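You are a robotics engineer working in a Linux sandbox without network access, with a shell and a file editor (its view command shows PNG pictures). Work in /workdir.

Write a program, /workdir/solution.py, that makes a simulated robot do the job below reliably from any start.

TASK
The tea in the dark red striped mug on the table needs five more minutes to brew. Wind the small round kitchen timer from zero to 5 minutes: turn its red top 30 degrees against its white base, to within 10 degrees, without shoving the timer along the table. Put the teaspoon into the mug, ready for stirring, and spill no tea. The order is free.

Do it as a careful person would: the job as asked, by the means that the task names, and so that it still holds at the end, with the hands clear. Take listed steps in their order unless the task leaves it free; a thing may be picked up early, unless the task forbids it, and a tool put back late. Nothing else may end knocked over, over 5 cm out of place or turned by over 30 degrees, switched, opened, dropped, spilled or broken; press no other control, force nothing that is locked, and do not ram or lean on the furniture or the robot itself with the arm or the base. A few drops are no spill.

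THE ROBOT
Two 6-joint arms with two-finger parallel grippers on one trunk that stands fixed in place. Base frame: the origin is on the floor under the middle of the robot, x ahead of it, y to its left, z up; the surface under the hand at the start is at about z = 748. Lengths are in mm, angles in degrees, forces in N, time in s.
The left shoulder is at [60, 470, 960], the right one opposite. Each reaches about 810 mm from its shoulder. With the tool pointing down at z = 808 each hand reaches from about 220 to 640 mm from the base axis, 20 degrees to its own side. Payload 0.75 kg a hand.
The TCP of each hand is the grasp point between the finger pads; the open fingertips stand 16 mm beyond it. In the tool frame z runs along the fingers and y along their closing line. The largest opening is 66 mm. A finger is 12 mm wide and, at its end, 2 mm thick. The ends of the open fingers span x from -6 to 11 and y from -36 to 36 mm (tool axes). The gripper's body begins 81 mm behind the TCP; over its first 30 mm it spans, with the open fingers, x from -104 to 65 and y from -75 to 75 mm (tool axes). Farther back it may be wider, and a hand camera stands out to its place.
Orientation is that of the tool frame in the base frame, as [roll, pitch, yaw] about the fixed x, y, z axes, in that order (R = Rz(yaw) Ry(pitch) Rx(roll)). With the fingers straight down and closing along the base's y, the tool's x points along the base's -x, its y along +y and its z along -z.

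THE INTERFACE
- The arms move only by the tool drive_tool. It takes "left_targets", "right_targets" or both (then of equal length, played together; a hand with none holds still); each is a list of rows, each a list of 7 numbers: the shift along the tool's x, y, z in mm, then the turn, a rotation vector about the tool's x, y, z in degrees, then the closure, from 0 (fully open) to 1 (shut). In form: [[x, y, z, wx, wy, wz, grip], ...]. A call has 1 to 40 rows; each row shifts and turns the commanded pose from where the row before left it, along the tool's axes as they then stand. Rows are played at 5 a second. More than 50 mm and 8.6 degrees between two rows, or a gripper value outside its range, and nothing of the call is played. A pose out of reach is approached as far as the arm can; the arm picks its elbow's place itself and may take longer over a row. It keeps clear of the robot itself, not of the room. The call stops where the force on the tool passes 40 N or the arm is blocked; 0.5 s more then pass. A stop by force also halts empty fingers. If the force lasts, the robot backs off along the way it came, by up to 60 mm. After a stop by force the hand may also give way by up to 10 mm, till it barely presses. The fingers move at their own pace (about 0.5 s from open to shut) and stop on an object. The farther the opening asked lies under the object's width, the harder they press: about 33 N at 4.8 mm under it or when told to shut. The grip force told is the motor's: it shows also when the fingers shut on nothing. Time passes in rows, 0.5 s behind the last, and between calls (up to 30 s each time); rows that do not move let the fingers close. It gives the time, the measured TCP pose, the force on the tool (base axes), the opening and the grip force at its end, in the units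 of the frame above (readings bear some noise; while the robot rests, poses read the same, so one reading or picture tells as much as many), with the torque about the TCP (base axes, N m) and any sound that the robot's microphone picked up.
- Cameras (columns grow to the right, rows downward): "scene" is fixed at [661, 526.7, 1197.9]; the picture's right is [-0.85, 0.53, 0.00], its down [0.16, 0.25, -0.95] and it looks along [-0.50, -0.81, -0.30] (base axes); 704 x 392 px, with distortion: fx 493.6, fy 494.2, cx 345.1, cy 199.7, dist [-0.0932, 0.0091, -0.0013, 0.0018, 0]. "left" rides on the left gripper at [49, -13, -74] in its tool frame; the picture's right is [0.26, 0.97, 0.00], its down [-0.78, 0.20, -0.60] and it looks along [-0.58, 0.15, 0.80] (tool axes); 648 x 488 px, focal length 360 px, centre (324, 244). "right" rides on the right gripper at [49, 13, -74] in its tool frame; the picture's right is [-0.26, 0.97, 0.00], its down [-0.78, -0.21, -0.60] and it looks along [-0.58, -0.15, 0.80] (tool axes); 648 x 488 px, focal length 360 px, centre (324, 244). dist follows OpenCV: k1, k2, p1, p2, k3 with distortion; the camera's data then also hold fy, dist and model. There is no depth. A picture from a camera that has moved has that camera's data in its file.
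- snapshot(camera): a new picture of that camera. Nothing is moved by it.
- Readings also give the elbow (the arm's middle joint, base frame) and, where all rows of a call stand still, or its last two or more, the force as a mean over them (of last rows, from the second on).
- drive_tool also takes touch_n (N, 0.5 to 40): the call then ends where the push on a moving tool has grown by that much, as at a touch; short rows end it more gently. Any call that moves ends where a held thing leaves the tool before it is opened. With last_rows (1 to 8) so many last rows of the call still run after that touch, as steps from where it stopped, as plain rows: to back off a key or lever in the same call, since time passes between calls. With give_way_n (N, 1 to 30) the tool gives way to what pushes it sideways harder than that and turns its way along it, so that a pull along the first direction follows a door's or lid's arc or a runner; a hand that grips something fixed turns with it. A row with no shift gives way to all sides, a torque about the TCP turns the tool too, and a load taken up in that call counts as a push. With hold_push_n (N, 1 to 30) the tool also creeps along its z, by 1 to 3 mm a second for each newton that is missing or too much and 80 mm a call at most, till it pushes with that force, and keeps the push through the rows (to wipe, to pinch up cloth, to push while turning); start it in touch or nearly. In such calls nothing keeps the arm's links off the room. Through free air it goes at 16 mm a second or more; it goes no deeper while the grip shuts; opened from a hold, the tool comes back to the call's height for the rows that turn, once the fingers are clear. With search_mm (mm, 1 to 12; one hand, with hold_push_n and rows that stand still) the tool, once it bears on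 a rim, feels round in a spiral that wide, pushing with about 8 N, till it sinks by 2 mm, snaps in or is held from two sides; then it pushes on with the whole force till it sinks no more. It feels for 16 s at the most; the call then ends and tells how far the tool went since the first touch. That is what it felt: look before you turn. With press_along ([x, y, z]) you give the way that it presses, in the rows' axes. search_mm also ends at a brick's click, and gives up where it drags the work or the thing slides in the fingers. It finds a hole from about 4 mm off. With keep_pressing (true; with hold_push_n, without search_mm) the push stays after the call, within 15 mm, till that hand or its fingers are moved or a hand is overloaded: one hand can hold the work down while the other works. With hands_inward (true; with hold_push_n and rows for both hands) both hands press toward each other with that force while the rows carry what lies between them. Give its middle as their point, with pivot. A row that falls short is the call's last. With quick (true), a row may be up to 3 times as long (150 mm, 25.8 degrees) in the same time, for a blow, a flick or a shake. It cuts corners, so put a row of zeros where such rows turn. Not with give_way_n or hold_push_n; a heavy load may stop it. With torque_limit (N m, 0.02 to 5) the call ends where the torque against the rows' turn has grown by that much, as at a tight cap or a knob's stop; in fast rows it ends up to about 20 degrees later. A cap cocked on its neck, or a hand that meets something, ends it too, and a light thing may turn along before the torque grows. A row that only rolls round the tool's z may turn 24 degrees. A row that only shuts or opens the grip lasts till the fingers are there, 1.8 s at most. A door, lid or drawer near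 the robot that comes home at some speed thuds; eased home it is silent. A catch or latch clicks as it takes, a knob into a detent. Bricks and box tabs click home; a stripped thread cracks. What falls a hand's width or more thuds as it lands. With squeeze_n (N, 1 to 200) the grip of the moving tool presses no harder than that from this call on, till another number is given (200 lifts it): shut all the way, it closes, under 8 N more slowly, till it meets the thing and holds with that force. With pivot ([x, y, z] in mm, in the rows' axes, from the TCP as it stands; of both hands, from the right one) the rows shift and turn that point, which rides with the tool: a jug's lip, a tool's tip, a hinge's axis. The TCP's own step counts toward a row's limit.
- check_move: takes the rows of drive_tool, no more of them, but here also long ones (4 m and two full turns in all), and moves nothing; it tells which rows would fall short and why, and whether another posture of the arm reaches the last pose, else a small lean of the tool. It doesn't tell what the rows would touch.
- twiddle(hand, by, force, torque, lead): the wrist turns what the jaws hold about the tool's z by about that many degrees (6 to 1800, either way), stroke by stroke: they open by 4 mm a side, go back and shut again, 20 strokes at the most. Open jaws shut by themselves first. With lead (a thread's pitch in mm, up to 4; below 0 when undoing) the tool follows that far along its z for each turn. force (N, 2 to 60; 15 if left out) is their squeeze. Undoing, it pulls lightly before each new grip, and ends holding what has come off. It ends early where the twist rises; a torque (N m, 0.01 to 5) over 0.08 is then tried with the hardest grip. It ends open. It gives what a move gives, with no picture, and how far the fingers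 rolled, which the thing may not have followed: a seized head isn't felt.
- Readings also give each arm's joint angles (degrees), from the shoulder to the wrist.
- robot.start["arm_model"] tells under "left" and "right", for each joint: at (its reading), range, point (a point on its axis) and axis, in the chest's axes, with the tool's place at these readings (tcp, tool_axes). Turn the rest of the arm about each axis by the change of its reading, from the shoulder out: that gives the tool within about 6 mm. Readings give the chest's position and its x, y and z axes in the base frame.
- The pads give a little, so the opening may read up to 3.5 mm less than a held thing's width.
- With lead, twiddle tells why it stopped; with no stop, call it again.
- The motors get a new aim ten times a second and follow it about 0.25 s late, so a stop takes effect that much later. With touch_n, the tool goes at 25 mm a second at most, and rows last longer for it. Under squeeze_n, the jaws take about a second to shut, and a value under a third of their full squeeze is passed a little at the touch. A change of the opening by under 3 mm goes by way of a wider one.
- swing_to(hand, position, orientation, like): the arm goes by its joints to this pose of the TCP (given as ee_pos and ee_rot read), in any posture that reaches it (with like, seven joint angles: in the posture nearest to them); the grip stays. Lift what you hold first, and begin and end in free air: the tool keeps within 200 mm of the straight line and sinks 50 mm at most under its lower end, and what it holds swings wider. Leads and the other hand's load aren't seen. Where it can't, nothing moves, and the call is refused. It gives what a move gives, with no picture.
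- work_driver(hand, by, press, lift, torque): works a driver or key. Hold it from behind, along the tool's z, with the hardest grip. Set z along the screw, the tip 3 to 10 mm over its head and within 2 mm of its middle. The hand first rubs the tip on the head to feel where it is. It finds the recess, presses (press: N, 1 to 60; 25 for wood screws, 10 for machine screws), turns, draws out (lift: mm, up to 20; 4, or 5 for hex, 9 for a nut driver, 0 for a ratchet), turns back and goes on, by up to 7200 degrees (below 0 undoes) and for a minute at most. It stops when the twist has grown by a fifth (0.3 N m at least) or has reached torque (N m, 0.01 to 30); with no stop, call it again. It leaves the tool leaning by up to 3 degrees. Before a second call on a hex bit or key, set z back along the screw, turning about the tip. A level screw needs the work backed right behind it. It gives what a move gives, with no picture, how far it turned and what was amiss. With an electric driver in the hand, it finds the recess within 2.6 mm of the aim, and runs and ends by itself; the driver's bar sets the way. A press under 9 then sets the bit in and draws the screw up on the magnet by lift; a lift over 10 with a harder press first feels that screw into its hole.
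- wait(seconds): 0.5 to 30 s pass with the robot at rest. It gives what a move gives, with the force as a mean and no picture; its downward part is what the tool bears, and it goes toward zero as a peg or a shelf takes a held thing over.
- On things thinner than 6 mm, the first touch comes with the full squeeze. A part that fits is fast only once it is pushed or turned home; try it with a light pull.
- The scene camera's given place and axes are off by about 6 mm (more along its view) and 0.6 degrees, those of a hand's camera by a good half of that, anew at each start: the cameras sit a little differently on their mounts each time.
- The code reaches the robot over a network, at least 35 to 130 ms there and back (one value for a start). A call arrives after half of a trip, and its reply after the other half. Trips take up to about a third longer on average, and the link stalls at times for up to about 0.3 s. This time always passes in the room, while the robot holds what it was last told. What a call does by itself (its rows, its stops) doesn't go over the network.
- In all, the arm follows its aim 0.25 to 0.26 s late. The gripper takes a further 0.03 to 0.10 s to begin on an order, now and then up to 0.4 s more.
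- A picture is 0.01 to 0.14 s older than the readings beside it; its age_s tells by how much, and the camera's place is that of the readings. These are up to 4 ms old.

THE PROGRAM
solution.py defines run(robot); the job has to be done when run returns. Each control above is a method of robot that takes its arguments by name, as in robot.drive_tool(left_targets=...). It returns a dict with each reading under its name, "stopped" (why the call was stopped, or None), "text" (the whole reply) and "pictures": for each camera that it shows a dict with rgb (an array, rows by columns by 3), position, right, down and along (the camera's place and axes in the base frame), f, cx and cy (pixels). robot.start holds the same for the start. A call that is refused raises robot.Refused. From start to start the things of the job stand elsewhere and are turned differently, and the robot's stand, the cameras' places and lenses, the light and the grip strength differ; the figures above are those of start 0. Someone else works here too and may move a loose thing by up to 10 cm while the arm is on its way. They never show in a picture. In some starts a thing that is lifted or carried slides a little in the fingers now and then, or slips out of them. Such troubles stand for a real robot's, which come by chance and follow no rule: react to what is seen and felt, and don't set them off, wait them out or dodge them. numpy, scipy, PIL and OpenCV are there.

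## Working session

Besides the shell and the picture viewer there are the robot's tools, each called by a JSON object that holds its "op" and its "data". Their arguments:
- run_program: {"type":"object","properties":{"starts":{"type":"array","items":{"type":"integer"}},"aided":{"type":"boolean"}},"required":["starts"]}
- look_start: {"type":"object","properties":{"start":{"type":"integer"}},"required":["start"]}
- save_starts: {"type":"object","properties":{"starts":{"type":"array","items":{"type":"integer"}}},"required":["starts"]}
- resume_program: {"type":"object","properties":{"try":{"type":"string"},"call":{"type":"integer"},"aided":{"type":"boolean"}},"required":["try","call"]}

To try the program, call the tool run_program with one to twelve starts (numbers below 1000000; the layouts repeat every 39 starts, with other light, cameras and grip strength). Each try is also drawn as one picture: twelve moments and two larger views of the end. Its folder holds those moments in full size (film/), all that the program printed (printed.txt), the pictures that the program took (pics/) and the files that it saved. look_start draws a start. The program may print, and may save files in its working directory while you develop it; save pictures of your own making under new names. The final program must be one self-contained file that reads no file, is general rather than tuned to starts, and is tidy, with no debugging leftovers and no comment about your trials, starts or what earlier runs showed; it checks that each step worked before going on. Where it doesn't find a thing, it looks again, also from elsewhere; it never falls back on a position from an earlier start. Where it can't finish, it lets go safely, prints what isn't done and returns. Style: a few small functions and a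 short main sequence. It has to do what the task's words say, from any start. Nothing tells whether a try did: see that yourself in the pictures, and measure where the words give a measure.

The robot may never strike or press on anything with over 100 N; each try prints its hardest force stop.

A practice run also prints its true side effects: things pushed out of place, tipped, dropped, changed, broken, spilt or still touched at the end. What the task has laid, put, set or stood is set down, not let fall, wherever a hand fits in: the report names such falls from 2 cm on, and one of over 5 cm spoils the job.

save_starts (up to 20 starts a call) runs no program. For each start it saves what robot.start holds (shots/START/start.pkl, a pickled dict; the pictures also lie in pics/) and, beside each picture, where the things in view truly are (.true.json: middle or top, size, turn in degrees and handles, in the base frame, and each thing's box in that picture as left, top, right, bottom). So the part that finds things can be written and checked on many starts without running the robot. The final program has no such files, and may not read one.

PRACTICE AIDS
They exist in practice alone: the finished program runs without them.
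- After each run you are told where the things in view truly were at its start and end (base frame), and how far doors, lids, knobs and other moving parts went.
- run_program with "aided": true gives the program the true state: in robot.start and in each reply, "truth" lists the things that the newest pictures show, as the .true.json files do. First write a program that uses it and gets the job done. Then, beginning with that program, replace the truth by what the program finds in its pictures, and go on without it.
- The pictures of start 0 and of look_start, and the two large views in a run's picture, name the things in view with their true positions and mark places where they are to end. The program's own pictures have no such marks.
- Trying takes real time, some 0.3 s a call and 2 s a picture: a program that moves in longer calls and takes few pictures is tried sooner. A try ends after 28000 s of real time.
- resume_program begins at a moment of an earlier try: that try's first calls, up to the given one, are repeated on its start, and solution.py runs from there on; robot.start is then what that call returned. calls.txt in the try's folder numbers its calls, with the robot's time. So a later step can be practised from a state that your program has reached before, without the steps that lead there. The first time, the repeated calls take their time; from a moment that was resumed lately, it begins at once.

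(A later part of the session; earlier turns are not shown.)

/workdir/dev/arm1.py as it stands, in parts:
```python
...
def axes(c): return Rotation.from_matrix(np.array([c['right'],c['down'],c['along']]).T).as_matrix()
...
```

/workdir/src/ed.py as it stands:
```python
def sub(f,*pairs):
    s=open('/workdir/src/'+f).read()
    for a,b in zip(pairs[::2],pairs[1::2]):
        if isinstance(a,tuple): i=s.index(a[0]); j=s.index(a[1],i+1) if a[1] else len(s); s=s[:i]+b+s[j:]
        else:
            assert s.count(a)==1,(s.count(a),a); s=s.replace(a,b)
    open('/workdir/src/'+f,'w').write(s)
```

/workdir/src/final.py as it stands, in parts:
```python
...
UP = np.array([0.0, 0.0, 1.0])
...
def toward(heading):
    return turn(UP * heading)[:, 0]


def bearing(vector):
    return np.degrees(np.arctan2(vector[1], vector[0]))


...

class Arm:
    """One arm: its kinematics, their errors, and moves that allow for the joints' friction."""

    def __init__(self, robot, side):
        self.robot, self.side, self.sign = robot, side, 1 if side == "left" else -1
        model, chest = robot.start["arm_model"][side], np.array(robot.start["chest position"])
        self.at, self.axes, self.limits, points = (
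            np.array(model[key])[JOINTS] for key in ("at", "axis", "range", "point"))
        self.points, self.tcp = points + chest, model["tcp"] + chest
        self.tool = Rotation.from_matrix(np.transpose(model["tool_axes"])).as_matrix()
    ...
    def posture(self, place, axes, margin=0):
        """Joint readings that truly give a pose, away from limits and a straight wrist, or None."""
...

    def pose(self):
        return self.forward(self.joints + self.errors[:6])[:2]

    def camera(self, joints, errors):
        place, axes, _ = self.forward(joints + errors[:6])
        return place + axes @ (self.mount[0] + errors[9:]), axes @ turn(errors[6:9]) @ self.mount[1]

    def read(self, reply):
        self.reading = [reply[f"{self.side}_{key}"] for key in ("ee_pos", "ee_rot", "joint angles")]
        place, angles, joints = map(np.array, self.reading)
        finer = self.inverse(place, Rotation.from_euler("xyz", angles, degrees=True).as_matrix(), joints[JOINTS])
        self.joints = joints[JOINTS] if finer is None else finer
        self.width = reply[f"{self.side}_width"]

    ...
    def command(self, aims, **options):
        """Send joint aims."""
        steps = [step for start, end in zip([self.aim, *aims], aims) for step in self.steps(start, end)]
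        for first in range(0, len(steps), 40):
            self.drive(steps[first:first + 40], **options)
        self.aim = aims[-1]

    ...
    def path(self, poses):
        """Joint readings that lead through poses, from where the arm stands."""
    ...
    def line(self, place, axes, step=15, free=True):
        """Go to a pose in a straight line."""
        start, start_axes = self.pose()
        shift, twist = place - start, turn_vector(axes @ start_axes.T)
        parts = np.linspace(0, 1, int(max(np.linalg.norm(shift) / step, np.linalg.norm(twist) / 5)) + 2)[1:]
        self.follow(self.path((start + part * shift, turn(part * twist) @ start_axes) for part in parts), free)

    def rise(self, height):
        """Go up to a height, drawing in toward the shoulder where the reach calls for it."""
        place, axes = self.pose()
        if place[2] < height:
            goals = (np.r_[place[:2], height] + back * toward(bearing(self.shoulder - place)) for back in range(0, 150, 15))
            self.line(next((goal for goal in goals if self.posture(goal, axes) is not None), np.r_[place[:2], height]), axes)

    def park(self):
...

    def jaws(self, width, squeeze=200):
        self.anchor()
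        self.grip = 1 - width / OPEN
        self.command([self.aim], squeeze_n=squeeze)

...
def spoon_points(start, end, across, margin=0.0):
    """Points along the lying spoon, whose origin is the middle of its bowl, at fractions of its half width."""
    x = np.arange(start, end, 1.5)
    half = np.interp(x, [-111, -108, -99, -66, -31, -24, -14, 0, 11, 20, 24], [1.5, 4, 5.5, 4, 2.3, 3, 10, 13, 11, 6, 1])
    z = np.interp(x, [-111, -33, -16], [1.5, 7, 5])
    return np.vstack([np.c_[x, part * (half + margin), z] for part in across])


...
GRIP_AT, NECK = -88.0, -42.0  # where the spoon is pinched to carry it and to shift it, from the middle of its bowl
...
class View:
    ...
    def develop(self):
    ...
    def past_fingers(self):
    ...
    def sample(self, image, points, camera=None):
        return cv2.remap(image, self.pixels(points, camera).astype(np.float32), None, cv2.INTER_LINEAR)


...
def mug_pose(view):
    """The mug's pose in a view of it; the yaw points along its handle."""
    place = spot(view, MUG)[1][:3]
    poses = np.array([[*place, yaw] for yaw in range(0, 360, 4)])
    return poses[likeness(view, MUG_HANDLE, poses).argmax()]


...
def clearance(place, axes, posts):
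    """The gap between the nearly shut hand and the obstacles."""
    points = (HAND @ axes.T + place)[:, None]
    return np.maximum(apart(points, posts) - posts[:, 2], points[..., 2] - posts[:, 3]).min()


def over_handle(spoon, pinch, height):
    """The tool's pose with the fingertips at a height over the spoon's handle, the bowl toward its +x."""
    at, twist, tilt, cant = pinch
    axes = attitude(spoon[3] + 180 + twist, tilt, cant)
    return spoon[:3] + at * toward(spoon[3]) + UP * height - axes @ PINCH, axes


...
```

```bash
cd /workdir/src; cat c_task.py
```

```text
def tour(arm, stations, aside=0):
    """Take a picture from each station; they are given for the left hand and mirrored for the right."""
    views = []
    for x, y, z, heading, tilt in stations:
        arm.swing(np.array([x, arm.sign * y, z]), attitude(arm.sign * heading + aside, tilt))
        views.append(arm.look())
    return views


def survey(left, right, last_seen):
    """Calibrate both arms, and note where the things are."""
    views = []
    for arm in (left, right):
        views += tour(arm, SURVEY)
        calibrate(arm, views[-len(SURVEY):])
        arm.park()
    for thing in (SPOON, MUG, TIMER):
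        last_seen[thing.name] = pick_out(views, thing)


def look_at(arm, thing, pose, aside):
    """Take a picture of a thing from above, clear of the fingers, as steeply as the reach allows."""
    target = pose[:3] + UP * thing.height + thing.middle * toward(pose[3])
    on_tool = arm.mount[0] + (320 - thing.height) * np.array([-0.3, 0.05 * arm.sign, 0.95])
    for tilt in range(-15, 60, 5):
        axes = attitude(bearing(target - arm.shoulder) + aside, tilt)
        place = target - axes @ on_tool
        place[2] = max(place[2], CLEAR)
        if arm.posture(place, axes, margin=13) is not None:
            arm.swing(place, axes)
            return arm.look()
    return None


def find(arm, thing, last_seen):
    """A fresh, centred view of a thing and its pose. If it is not where it was last seen, the table is searched."""
    for stations, aside in ((None, 0), (SEARCH, 0), (SEARCH, 45), (SEARCH, -45)):
        pose = pick_out(tour(arm, stations, aside), thing) if stations else last_seen[thing.name]
        for _ in range(3):
            view = None if pose is None else look_at(arm, thing, pose, aside)
            if view is None:
                break
            expected, pose = pose, pick_out([view], thing)
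            if pose is not None and apart(pose, expected) < 35:
                last_seen[thing.name] = pose
                return view, pose
    raise Trouble(f"the {thing.name} was not found")


def mug_pose(view):
    """The mug's pose in a view of it; the yaw points along its handle."""
    place = spot(view, MUG)[1][:3]
    poses = np.array([[*place, yaw] for yaw in range(0, 360, 4)])
    return poses[likeness(view, MUG_HANDLE, poses).argmax()]


def obstacles(mug, timer):
    """Upright cylinders (x, y, radius, top) for the mug, its handle, the robot's stand and the timer."""
    posts = [(*(mug[:3] + out * toward(mug[3]))[:2], radius, mug[2] + top)
             for out, radius, top in ((0, 41, 95), (48, 14, 87), (64, 14, 87))]
    return np.array(posts + [(-9830, 0, 10000, 835)] + ([] if timer is None else [(*timer[:2], 45, mug[2] + 60)]))


def clearance(place, axes, posts):
    """The gap between the nearly shut hand and the obstacles."""
    points = (HAND @ axes.T + place)[:, None]
    return np.maximum(apart(points, posts) - posts[:, 2], points[..., 2] - posts[:, 3]).min()


def over_handle(spoon, pinch, height):
    """The tool's pose with the fingertips at a height over the spoon's handle, the bowl toward its +x."""
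    at, twist, tilt, cant = pinch
    axes = attitude(spoon[3] + 180 + twist, tilt, cant)
    return spoon[:3] + at * toward(spoon[3]) + UP * height - axes @ PINCH, axes


def plan_pinch(arm, spoon, posts):
    """The most upright pinch (place along the spoon, twist, tilt, cant); near the handle's end, if that can be done."""
    def cost(pinch):
        gap = clearance(*over_handle(spoon, pinch, 0), posts)
        return abs(np.subtract(pinch, [GRIP_AT, 0, -4, 0])) @ [0.8, 2, 1, 2] + 2 * max(0, 12 - gap) + 10 * max(0, 4 - gap)

    at_end = itertools.product([GRIP_AT], (0, -12, 12), range(-16, 9, 4), range(-8, 9, 4))
    at_neck = itertools.product([NECK], (0, -12, 12), range(-24, 37, 6), range(-18, 19, 6))
    for pinch in sorted([*at_end, *at_neck], key=cost):
        if all(arm.posture(*over_handle(spoon, pinch, height), margin=5) is not None for height in (-5, HOVER)):
            return pinch
    raise Trouble("the teaspoon is out of reach")


def follow_spoon(arm, spoon):
    """The spoon's pose, corrected by a close look at its handle."""
    score, pose = fit(arm.look(), SPOON_HANDLE, np.r_[spoon[:2], arm.table, spoon[3]], [2, 2, 0, 0.5])
    if score < 0.3:
        raise Trouble("the teaspoon is no longer under the hand")
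    along = toward(pose[3])
    return pose - np.r_[along * ((pose - spoon)[:3] @ along), 0]


def holds_spoon(arm):
    return arm.picked_at is not None and 2 < arm.width < 13


def pinch_spoon(arm, spoon, pinch):
    """Come down on the table astride the handle, shut the fingers and lift a little. Gives the pose in which it lay."""
    arm.swing(*over_handle(spoon, pinch, HOVER))
    arm.jaws(AJAR)
    for height in (90, 50, 28, 14):
        arm.line(*over_handle(spoon, pinch, height), step=10)
        spoon = follow_spoon(arm, spoon)
    arm.touch_table()
    place, axes = arm.pose()
    level = (place + axes @ PINCH)[2] - abs(axes[2, :2]) @ [5, AJAR / 2]
    if abs(level - arm.table) > 10:
        raise Trouble("the fingertips did not come down on the table")
    arm.table = level
    spoon = follow_spoon(arm, spoon)
    arm.jaws(15)
    arm.touch_table()
    arm.picked_at = place, axes = arm.pose()
    arm.jaws(0)
    if not holds_spoon(arm):
        raise Trouble("the fingers missed the teaspoon")
    arm.line(place + UP * 15, axes, step=4, free=False)
    return spoon


def shift_spoon(arm, spoon, posts):
    """Lay the pinched spoon down a little way off, in easier reach and clear of things."""
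    def cost(shift):
        points = spoon[:3] + shift + np.outer(range(-111, 25, 15), toward(spoon[3]))
        gaps = [clearance(place + part * shift, axes, posts) for part in (0.25, 0.5, 0.75, 1)]
        gaps.append((apart(points[:, None], posts) - posts[:, 2]).min())
        return apart(points[0], HANDY) - np.minimum(gaps, 40).sum() - 20 * min(*gaps, 10)

    place, axes = arm.picked_at
    arm.line(place + min(ring(0, 70), key=cost) + UP * 15, axes, step=7, free=False)
    arm.touch_table()
    arm.jaws(AJAR)
    withdraw(arm)


def pick_up_spoon(arm, last_seen, posts):
    """Lift the spoon by the end of its handle, shifting it first if need be. Gives its tip in the tool's frame."""
    for _ in range(4):
        spoon = find(arm, SPOON, last_seen)[1]
        pinch = plan_pinch(arm, spoon, posts)
        spoon = pinch_spoon(arm, spoon, pinch)
        if pinch[0] == GRIP_AT:
            place, axes = arm.picked_at
            arm.line(place + UP * HOVER, axes)
            if not holds_spoon(arm):
                raise Trouble("the teaspoon did not come up with the hand")
            return (spoon[:3] + 24 * toward(spoon[3]) + 6 * UP - place) @ axes * [1, 0, 1]
        shift_spoon(arm, spoon, posts)
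    raise Trouble("the hand cannot get at the teaspoon's handle")


def over_mug(mug, tip, slant, height):
    """The tool's pose with the leaning spoon's tip at a height on its way to the mug's floor."""
    heading, lean = slant
    axes = attitude(heading, 90 - lean - np.degrees(np.arctan2(tip[2] - 10, tip[0])))
    back = np.interp(height, [10, 90], [20, 0])
    return mug[:3] + UP * height - back * toward(heading) - axes @ tip, axes


def plan_lean(arm, mug, tip, posts):
    """The slant (heading, lean) in which the spoon goes in: clear of things, and with the hand out of the watcher's way."""
    choices = []
    for heading, lean in itertools.product(range(-80, 141, 10), (LEAN, LEAN - 7, LEAN - 14)):
        poses = [over_mug(mug, tip, (heading, lean), height) for height in (10, 150)]
        postures = [arm.posture(*pose, margin=5) for pose in poses]
        if all(joints is not None for joints in postures):
            gap, bend = clearance(*poses[0], posts[1:]), min(joints[4] for joints in postures)
            cost = abs(heading - 60) / 4 + 3 * (LEAN - lean) + 3 * max(0, 25 - gap) + max(0, 40 - bend)
            choices.append((cost, (heading, lean)))
    if not choices:
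        raise Trouble("the mug is out of reach")
    return min(choices)[1]


def side_view(arm, pose):
    """Take a picture toward a place from afar, keeping out of the other arm's way."""
    heading, reach = bearing(pose[:3] - arm.shoulder), min(apart(pose, arm.shoulder) - 280, 640)
    arm.swing(np.r_[(arm.shoulder + reach * toward(heading))[:2], 1020], attitude(heading, 34))
    return arm.look()


def sight_mug(watcher, hand, last_seen):
    """The hand's view of the mug, and a function with which the watcher checks that the mug has not moved since."""
    near = last_seen[MUG.name]
    score, place = spot(side_view(watcher, near), MUG)
    watcher.park()

    def mug_stayed():
        score_now, place_now = fit(side_view(watcher, near), MUG_RIM, place, [3, 3, 0, 0])
        return score_now > score / 2 and apart(place_now, place) < 5

    return find(hand, MUG, last_seen)[0], mug_stayed


def stand_spoon(arm, mug, tip, slant):
    """Lower the spoon from over the mug to its floor, let go and back off."""
    if not holds_spoon(arm):
        raise Trouble("the teaspoon slipped out of the fingers")
    for height, step in ((90, 8), (25, 8), (11, 4)):
        arm.line(*over_mug(mug, tip, slant, height), step=step, free=False)
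    arm.jaws(AJAR)
    place, axes = arm.pose()
    arm.line(place - 30 * axes[:, 2] + 15 * UP, axes, step=6, free=False)


def streak(view):
    mug, steps = mug_pose(view)[:3], np.linspace(-50, 22, 20)
    ways = [(at, at + skew) for at in range(0, 360, 4) for skew in range(-24, 25, 12)]
    lines = np.array([mug + 36 * toward(at) + 95 * UP + np.outer(steps, 0.5 * toward(way) + 0.87 * UP)
                      for at, way in ways])
    aside = np.array([[8 * toward(way + 90)] for _, way in ways])
    on, *beside = (np.log(view.sample(view.rgb, lines + side * aside) + 10.0) for side in (0, -1, 1))
    contrast = abs(on - beside).max(3).min(0) * view.sample(view.maps["not red"], lines)
    return np.percentile(contrast, 40, axis=1).max()


def spoon_in_mug(view):
    """Whether a handle crosses the mug's rim: a streak that differs from what lies on both sides of it."""
    return streak(view) > 0.2


def put_spoon_in_mug(watcher, hand, last_seen):
    """One hand carries the spoon into the mug; the other checks that the mug is still there."""
    view = find(hand, MUG, last_seen)[0]
    if last_seen[SPOON.name] is None and spoon_in_mug(view):
        return
    view, mug_stayed = sight_mug(watcher, hand, last_seen)
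    tip = pick_up_spoon(hand, last_seen, obstacles(mug_pose(view), last_seen[TIMER.name]))
    last_seen[SPOON.name] = None
    for _ in range(4):
        mug = mug_pose(view)
        slant = plan_lean(hand, mug, tip, obstacles(mug, last_seen[TIMER.name]))
        hand.swing(*over_mug(mug, tip, slant, 150))
        hand.line(*over_mug(mug, tip, slant, 115))
        if mug_stayed():
            stand_spoon(hand, mug, tip, slant)
            break
        watcher.park()
        hand.rise(CLEAR + 20)
        view, mug_stayed = sight_mug(watcher, hand, last_seen)
    withdraw(watcher, hand)
    if not spoon_in_mug(find(hand, MUG, last_seen)[0]):
        raise Trouble("the teaspoon is not seen in the mug")


def lay_back(arm):
    """Bring the held spoon down on the table where it was picked up."""
    place, axes = arm.picked_at
    arm.rise(CLEAR + 20)
    arm.swing(place + UP * HOVER, axes)
    arm.line(place + UP * 12, axes, step=8)
    arm.touch_table()


def withdraw(*arms):
    """Let go safely, and take the hands up and away from the table."""
    for arm in arms:
        arm.read(arm.robot.wait(seconds=0.5))
        arm.aim = None
        if holds_spoon(arm):
            lay_back(arm)
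        if arm.grip == 1:
            arm.jaws(AJAR if arm.width < AJAR - 5 else OPEN)
        arm.rise(arm.table + HOVER)
        arm.rise(CLEAR)
        arm.grip = 0.0
        arm.park()


def outline_timer(view, timer):
    """The timer's exact pose, from the outline of its red top."""
    red, green = view.rgb[..., 0].astype(float), view.rgb[..., 1]
    mask = cv2.morphologyEx(((red / 2 > green) & (red > 70)).astype(np.uint8), cv2.MORPH_OPEN, np.ones((3, 3)))
    edge = np.argwhere(mask > cv2.erode(mask, cv2.getStructuringElement(cv2.MORPH_CROSS, (3, 3))))[:, ::-1]
    rays = view.rays(edge) @ view.axes.T

    def misses(place, rays):
        return np.min([apart(view.place + rays * (place[2] + height - view.place[2]) / rays[:, 2:], place) - radius
                       for radius, height in DOME], 0)

    if likeness(view, TIMER_TOP, timer[None])[0] > 0.4:
        rays = rays[abs(misses(timer, rays)) < 5]
        result = least_squares(misses, timer[:3], loss="cauchy", f_scale=0.4, args=(rays,))
        if (abs(result.fun) < 0.7).sum() > 120 and abs(result.x[2] - timer[2]) < 12:
            return np.r_[result.x, 0]
    raise Trouble("the timer is no longer under the hand")


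def over_timer(timer, heading, tilt, height):
    """The tool's pose with the pads at a height over their place on the timer's top."""
    axes = attitude(heading, tilt)
    return timer[:3] + UP * (46.5 + height) - axes @ PADS, axes


def read_scale(arm, timer, heading, tilt):
    """Look at the timer from the side. Gives its pose, the bearing of a number and that of the pointer, or None."""
    place, axes = over_timer(timer, heading, max(tilt, 20), 55)
    arm.line(place - 45 * toward(heading), axes)
    view = arm.look()
    timer = outline_timer(view, fit(view, TIMER_TOP, timer, [4, 4, 0, 0])[1])
    bearings = bearing(view.place - timer[:3]) + np.arange(-64, 64, 0.5)
    wall = np.array([timer[:3] + 31 * toward(angle) for angle in bearings])
    shades = view.sample(view.rgb[..., 0], np.array([wall + UP * z for z in np.arange(44, 48, 0.5)])).mean(0)
    paper = cv2.morphologyEx(shades[None], cv2.MORPH_CLOSE, np.ones((1, 45)))[0]
    ink = np.maximum(0.9 - shades / paper, 0)
    numbers = ink @ np.exp(6j * np.radians(bearings))
    if abs(numbers) < 0.4 * ink.sum() + 0.5:
        raise Trouble("the timer's scale cannot be read")
    mark = view.sample(view.maps["red"], np.array([wall + UP * z for z in range(25, 31)])).mean(0) > 0.6
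    pointer = bearings[mark].mean() if mark.sum() > 3 and np.ptp(bearings[mark]) < 12 else None
    return timer, np.angle(numbers, deg=True) / 6, pointer


def grip_top(arm, timer, heading, tilt):
    """Come down over the timer and grip its top. Gives the timer's pose."""
    for height in (50, 35, 25, 18, 11, 5, 0):
        arm.line(*over_timer(timer, heading, tilt, height), step=4 + height / 10)
        if height in (35, 18, 0):
            timer = outline_timer(arm.look(), timer)
    arm.jaws(0, squeeze=25)
    if not 56 < arm.width < 64:
        raise Trouble("the fingers missed the timer's top")
    return timer


def turn_top(arm, timer, angle):
    """Turn the gripped top clockwise, pressing lightly so that the base stays put; let go and lift off."""
    place, axes = arm.pose()
    steps = turn(np.outer(np.linspace(0, -angle, 9), UP))
    aims = arm.aim - arm.joints + arm.path((timer[:3] + step @ (place - timer[:3]), step @ axes) for step in steps)
    press = np.degrees(np.degrees(arm.forward(arm.joints + arm.errors[:6])[2][2]) / 1000 * -PRESS / STIFFNESS)
    arm.command([aims[0] + press / 2, aims[0] + press, *(aims + press), aims[-1] + press, aims[-1] + press / 2, aims[-1]])
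    arm.jaws(OPEN)
    place, axes = arm.pose()
    arm.line(place + UP * 45, axes, step=7, free=False)


def plan_grip(arm, timer):
    """The heading and the least tilt at which the hand can grip and turn the timer's top."""
    heading = bearing(timer[:3] - arm.shoulder)
    for tilt in range(0, 31, 3):
        if all(arm.posture(*over_timer(timer, heading + side, tilt, 50), margin=8) is not None for side in (-16, 16)):
            return heading, tilt
    raise Trouble("the timer is out of reach")


def wind_timer(left, right, last_seen, scale):
    """Wind until the scale shows five minutes. scale keeps the reading and a number's bearing from before a turn."""
    timer = last_seen[TIMER.name]
    arm = right if timer is not None and timer[1] < 0 else left
    timer = find(arm, TIMER, last_seen)[1]
    heading, tilt = plan_grip(arm, timer)
    arm.swing(*over_timer(timer - np.r_[45 * toward(heading), 0], heading, max(tilt, 20), 130))
    for _ in range(4):
        timer, number, pointer = read_scale(arm, timer, heading, tilt)
        if pointer is not None:
            scale["wound"] = wrap(pointer - number - 25, 60) + 25
        elif scale["number"] is not None:
            scale["wound"] = wrap(scale["wound"] + scale["number"] - number - 25, 60) + 25
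        scale["number"] = None
        angle = FIVE_MINUTES + RUN_DOWN - scale["wound"]
        if abs(angle) < 5:
            return
        timer = grip_top(arm, timer, heading + angle / 2, tilt)
        scale["number"] = number
        turn_top(arm, timer, angle)
    raise Trouble("the timer does not come to five minutes")


def keep_trying(step, arms, *arguments):
    """Do a step, starting it afresh after any trouble. Tells whether it got done."""
    for attempt in range(6):
        try:
            if attempt:
                withdraw(*arms)
            step(*arms, *arguments)
            return True
        except (Trouble, arms[0].robot.Refused) as trouble:
            print(f"{step.__name__}: {trouble}")
    return False


def run(robot):
    arms, last_seen = (Arm(robot, "left"), Arm(robot, "right")), {}
    ready = keep_trying(withdraw, arms) and keep_trying(survey, arms, last_seen)
    if not (ready and keep_trying(put_spoon_in_mug, arms, last_seen)):
        print("Not done: the teaspoon is not in the mug.")
    ready = ready and keep_trying(withdraw, arms)
    if not (ready and keep_trying(wind_timer, arms, last_seen, {"wound": 0.0, "number": None})):
        print("Not done: the timer is not wound to five minutes.")
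    if not keep_trying(withdraw, arms):
        print("Not done: the hands are not clear.")
```

```bash
cd /workdir/src; cat b_view.py; cat ed.py; awk 'length>120 {print FILENAME": "FNR": "length}' a_arm.py a2_shapes.py b_view.py c_task.py
```

```text
def ramp(values, zero, one):
    return np.clip((values - zero) / (one - zero), 0, 1)


class View:
    """A hand camera's picture, where it was taken from, and maps of how much each pixel shows of a colour."""

    def __init__(self, arm, picture, joints):
        self.arm, self.joints, self.width, self.rgb = arm, joints, arm.width, picture["rgb"]
        self.focal, self.centre = picture["f"], np.array([picture["cx"], picture["cy"]]) - 0.5
        self.develop()

    def develop(self):
        self.place, self.axes = self.arm.camera(self.joints, self.arm.errors)
        seen = self.past_fingers()
        r, g, b = np.moveaxis(cv2.GaussianBlur(self.rgb, (0, 0), 0.7).astype(np.float32) + 4, 2, 0)
        warmth = np.log(r / np.sqrt(g * b))
        filled = np.where(seen, warmth, np.median(warmth[seen]))
        around = cv2.medianBlur(np.clip(160 * filled, 0, 255).astype(np.uint8), 101) / 160
        steel = ramp(around - warmth, 0.08, 0.16) * (around > 0.21)
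        red = ramp((r - g) / (r + g) - 0.8 * np.maximum(g - b, 0) / (g + b), 0.05, 0.17)
        scarlet = red * ramp(r / g, 1.7, 2.2) * ramp(r / np.median(r[seen]), 0.5, 0.75)
        white = ramp(abs(r - b) / (r + b), 0.32, 0.24) * ramp(g, 45, 65) * (1 - red)
        wood = (1 - steel) * (1 - red) * ramp(warmth, 0.14, 0.28)
        maps = {"seen": 1, "steel": steel, "wood": wood, "red": red, "not red": 1 - red,
                "scarlet": scarlet, "white": white}
        self.maps = {name: (seen * values).astype(np.float32) for name, values in maps.items()}

    def past_fingers(self):
        seen = np.ones(self.rgb.shape[:2], np.uint8)
        for side in (-1, 1):
            corners = [[x, side * (self.width / 2 + y), z]
                       for xs, thick, z in FINGER for x in xs for y in (-0.6, thick)]
            outline = self.pixels(np.array(corners), self.on_tool(self.arm.errors))
            cv2.fillConvexPoly(seen, cv2.convexHull(outline.astype(np.int32)), 0)
        return seen > 0

    def on_tool(self, errors):
        """The camera's place and axes in the tool's frame."""
        return self.arm.mount[0] + errors[9:], turn(errors[6:9]) @ self.arm.mount[1]

    def pixels(self, points, camera=None):
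        place, axes = camera or (self.place, self.axes)
        local = (points - place) @ axes
        return np.clip(local[..., :2] / np.maximum(local[..., 2:], 1e-3) * self.focal + self.centre, -9999, 9999)

    def rays(self, pixels):
        return np.c_[(pixels - self.centre) / self.focal, np.ones(len(pixels))]

    def sample(self, image, points, camera=None):
        return cv2.remap(image, self.pixels(points, camera).astype(np.float32), None, cv2.INTER_LINEAR)


def matched_rays(views):
    """Features seen in two views: the views' numbers, and the rays in each camera's own axes."""
    sift, found, pairs = cv2.SIFT_create(1500, contrastThreshold=0.012), [], []
    for view in views:
        points, marks = sift.detectAndCompute(cv2.cvtColor(view.rgb, cv2.COLOR_RGB2GRAY), None)
        found.append((view.rays([point.pt for point in points]), np.sqrt(marks / marks.sum(1)[:, None])))
    for (i, (rays_i, marks_i)), (j, (rays_j, marks_j)) in itertools.combinations(enumerate(found), 2):
        for best, second in cv2.BFMatcher().knnMatch(marks_i, marks_j, k=2):
            a, b = rays_i[best.queryIdx], rays_j[best.trainIdx]
            if best.distance < 0.75 * second.distance and np.linalg.norm(a - b) > 0.01:
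                pairs.append((i, j, a, b))
    return map(np.array, zip(*pairs))


def fingertip_pixels(views):
    """Where the front corners of the open fingertips lie: they are what stays dark in all pictures."""
    view, still = views[0], np.sort([view.rgb[..., 0] for view in views], 0)[-2]
    corners = []
    for side in (-1, 1):
        patch = grid(np.arange(-14, 26, 0.1), side * np.arange(16, 52, 0.1), FINGERTIPS[0, 2])
        shades = view.sample(still, patch, view.arm.mount)
        blobs = cv2.connectedComponents(cv2.threshold(shades, 0, 1, cv2.THRESH_BINARY_INV | cv2.THRESH_OTSU)[1])[1]
        finger = patch[blobs == np.bincount(blobs[blobs > 0]).argmax()]
        corners.append(finger[np.argmax(finger @ [1, -side, 0])])
    return view.pixels(np.array(corners), view.arm.mount)


def calibrate(arm, views):
    """Find the arm's errors that make matched rays meet and put the fingertips where they are seen."""
    (i, j, rays_i, rays_j), tips = matched_rays(views), fingertip_pixels(views)

    def ray_misses(errors):
        places, axes = map(np.array, zip(*[arm.camera(view.joints, errors) for view in views]))
        a, b = np.einsum("nij,nj->ni", axes[i], rays_i), np.einsum("nij,nj->ni", axes[j], rays_j)
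        across_a, across_b = np.cross(places[j] - places[i], a), np.cross(places[j] - places[i], b)
        return views[0].focal * (across_a * b).sum(1) / np.sqrt((across_a ** 2 + across_b ** 2).sum(1))

    def misses(errors, weights):
        tip_misses = views[0].pixels(FINGERTIPS, views[0].on_tool(errors)) - tips
        return np.r_[weights * ray_misses(errors), 3 * tip_misses.ravel(), errors / ERROR_SCALE]

    errors = np.zeros(12)
    for scale in (20, 10, 5, 2, 1, 0.7, 0.5, 0.5):
        weights = 1 / scale / (1 + (ray_misses(errors) / (2 * scale)) ** 2)
        errors = least_squares(misses, errors, x_scale=ERROR_SCALE, max_nfev=3, args=(weights,)).x
    if (abs(ray_misses(errors)) < 1).sum() < 60:
        raise Trouble(f"the {arm.side} arm could not be calibrated")
    arm.errors = errors
    for view in views:
        view.develop()


def likeness(view, shape, poses):
    """From 0 to 1, how well a view shows a shape at each pose."""
    result, turned = 1, turn(poses[:, 3:] * UP).transpose(0, 2, 1)
    for colour, points in shape:
        world = points @ turned + poses[:, None, :3]
        shown, seen = (view.sample(view.maps[name], world).mean(1) for name in (colour, "seen"))
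        result = result * shown / np.maximum(seen, 0.7)
    return result


def fit(view, shape, pose, spread):
    """The likeness and the pose, near the given one, at which a view shows a shape best."""
    random = np.random.default_rng(0)
    poses = pose + random.normal(size=(300, 4)) * spread
    for _ in range(7):
        scores = likeness(view, shape, poses)
        best = poses[np.argsort(-scores)[:20]]
        poses = random.multivariate_normal(best.mean(0), 1.5 * np.cov(best.T), 120)
    return scores.max(), best.mean(0)


def spot(view, thing):
    """The likeness and the pose of what looks most like the thing anywhere on the table."""
    places, scores = grid(np.arange(170, 690, 2.0), np.arange(-540, 420, 2.0), view.arm.table), 1
    for colour, points in thing.blob:
        kernel = np.histogram2d(points[:, 1], points[:, 0], [np.arange(-45, 46, 2)] * 2)[0] / len(points)
        scores = scores * cv2.filter2D(view.sample(view.maps[colour], places + UP * thing.height), -1, kernel)
    peaks = np.where(scores == cv2.dilate(scores, np.ones((9, 9))), scores, 0)
    found = []
    for place in places.reshape(-1, 3)[np.argsort(-peaks.ravel())[:7]]:
        poses = np.array([[*place, yaw] for yaw in thing.yaws])
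        found.append(fit(view, thing.shape, poses[likeness(view, thing.shape, poses).argmax()], [3, 3, 0, 2]))
    return max(found, key=lambda hit: hit[0])


def pick_out(views, thing):
    """The pose of the thing on which the views agree best, or None."""
    scores, poses = map(np.array, zip(*[spot(view, thing) for view in views]))
    scores[scores < thing.least] = 0
    support = (apart(poses[:, None], poses) < 30) @ scores ** 2 * scores
    return poses[support.argmax()] if support.any() else None


def sub(f,*pairs):
    s=open('/workdir/src/'+f).read()
    for a,b in zip(pairs[::2],pairs[1::2]):
        if isinstance(a,tuple): i=s.index(a[0]); j=s.index(a[1],i+1) if a[1] else len(s); s=s[:i]+b+s[j:]
        else:
            assert s.count(a)==1,(s.count(a),a); s=s.replace(a,b)
    open('/workdir/src/'+f,'w').write(s)
a_arm.py: 207: 124
a_arm.py: 208: 125
a2_shapes.py: 12: 121
c_task.py: 81: 122
c_task.py: 168: 124
c_task.py: 339: 122
```

```bash
cd /workdir/src; cp -r /workdir/src /workdir/dev/src_020; cat > /tmp/e.py <<'EOF'
import sys; sys.path.insert(0,'/workdir/src')
from ed import sub
sub('a_arm.py',
'''            goals = (np.r_[place[:2], height] + back * toward(bearing(self.shoulder - place)) for back in range(0, 150, 15))
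            self.line(next((goal for goal in goals if self.posture(goal, axes) is not None), np.r_[place[:2], height]), axes)
''',
'''            goals = np.r_[place[:2], height] + np.outer(range(0, 150, 15), toward(bearing(self.shoulder - place)))
            self.line(next((goal for goal in goals if self.posture(goal, axes) is not None), goals[0]), axes)
''',
'''    def pose(self):
''','''    def pose(self):
        """The TCP's true place and axes."""
''',
'''    def camera(self, joints, errors):
''','''    def camera(self, joints, errors):
        """The camera's true place and axes."""
''',
'''    def read(self, reply):
''','''    def read(self, reply):
        """Take in a reply. The pose is given more finely than the joint angles, so they are refined from it."""
''',
'''    def jaws(self, width, squeeze=200):
''','''    def jaws(self, width, squeeze=200):
        """Open or shut the fingers to a width."""
''',
'''class Arm:
''','''class Arm:
''')
sub('a2_shapes.py',
'''    half = np.interp(x, [-111, -108, -99, -66, -31, -24, -14, 0, 11, 20, 24], [1.5, 4, 5.5, 4, 2.3, 3, 10, 13, 11, 6, 1])
''','''    half = np.interp(x, [-111, -108, -99, -66, -31, -24, -14, 0, 11, 20, 24],
                     [1.5, 4, 5.5, 4, 2.3, 3, 10, 13, 11, 6, 1])
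''')
sub('b_view.py',
'''    def develop(self):
''','''    def develop(self):
        """Work out the camera's pose and the colour maps. Steel is what looks colder than the wood around it."""
''',
'''    def past_fingers(self):
''','''    def past_fingers(self):
        """The pixels that the hand's own fingers do not cover."""
''',
'''    def sample(self, image, points, camera=None):
''','''    def sample(self, image, points, camera=None):
        """An image's values where it shows the given points of the room."""
''')
sub('c_task.py',
'''    """The most upright pinch (place along the spoon, twist, tilt, cant); near the handle's end, if that can be done."""
    def cost(pinch):
        gap = clearance(*over_handle(spoon, pinch, 0), posts)
        return abs(np.subtract(pinch, [GRIP_AT, 0, -4, 0])) @ [0.8, 2, 1, 2] + 2 * max(0, 12 - gap) + 10 * max(0, 4 - gap)
''','''    """The most upright pinch (place along the spoon, twist, tilt, cant); near the handle's end, if possible."""
    def cost(pinch):
        gap = clearance(*over_handle(spoon, pinch, 0), posts)
        crowding = 2 * max(0, 12 - gap) + 10 * max(0, 4 - gap)
        return abs(np.subtract(pinch, [GRIP_AT, 0, -4, 0])) @ [0.8, 2, 1, 2] + crowding
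''',
'''def holds_spoon(arm):
''','''def holds_spoon(arm):
    """Whether the fingers stand as far apart as the spoon's handle is wide."""
''',
'''    """Come down on the table astride the handle, shut the fingers and lift a little. Gives the pose in which it lay."""''',
'''    """Come down on the table astride the handle, shut the fingers and lift a little. Gives the pose it lay in."""''',
'''    """The slant (heading, lean) in which the spoon goes in: clear of things, and with the hand out of the watcher's way."""''',
'''    """The slant (heading, lean) at which the spoon goes in, with the hand clear of things and the watcher's view."""''',
('def streak(view):','def put_spoon_in_mug'),
'''def spoon_in_mug(view):
    """Whether a handle crosses the mug's rim: a streak that differs from what lies on both sides of it."""
    mug, steps = mug_pose(view)[:3], np.linspace(-50, 22, 20)
    ways = [(at, at + skew) for at in range(0, 360, 4) for skew in range(-24, 25, 12)]
    lines = np.array([mug + 36 * toward(at) + 95 * UP + np.outer(steps, 0.5 * toward(way) + 0.87 * UP)
                      for at, way in ways])
    aside = np.array([[8 * toward(way + 90)] for _, way in ways])
    on, *beside = (np.log(view.sample(view.rgb, lines + side * aside) + 10.0) for side in (0, -1, 1))
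    contrast = abs(on - beside).max(3).min(0) * view.sample(view.maps["not red"], lines)
    return np.percentile(contrast, 40, axis=1).max() > 0.2


''',
'''    arm.command([aims[0] + press / 2, aims[0] + press, *(aims + press), aims[-1] + press, aims[-1] + press / 2, aims[-1]])
''','''    first, last = aims[0], aims[-1]
    arm.command([first + press / 2, first + press, *(aims + press), last + press, last + press / 2, last])
''',
'''def run(robot):
''','''def run(robot):
    """The timer comes last, because it starts to run down as soon as it is wound."""
''')
EOF
python3 /tmp/e.py; ./build.sh final; awk 'length>120 {print FILENAME": "FNR": "length}' final.py; python3 -m pyflakes final.py 2>&1 | head; python3 - <<'EOF'
import ast,re
s=open('/workdir/solution.py').read(); t=ast.parse(s)
names=[n.name for n in ast.walk(t) if isinstance(n,(ast.FunctionDef,ast.ClassDef))]+[x.id for n in t.body if isinstance(n,ast.Assign) for tg in n.targets for x in ast.walk(tg) if isinstance(x,ast.Name)]
print([n for n in names if len(re.findall(r'\b'+n+r'\b',s))<2])
print(sorted([(n.end_lineno-n.lineno+1,n.name) for n in ast.walk(t) if isinstance(n,ast.FunctionDef)])[-8:])
print([w for w in ('truth','open(','pickle','imwrite','aided') if w in s])
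EOF
```

```text
842 final.py
python3.13: No module named pyflakes
[]
[(14, 'pick_up_spoon'), (16, 'develop'), (17, 'outline_timer'), (17, 'read_scale'), (21, 'wind_timer'), (22, 'pinch_spoon'), (22, 'put_spoon_in_mug'), (23, 'calibrate')]
[]
```

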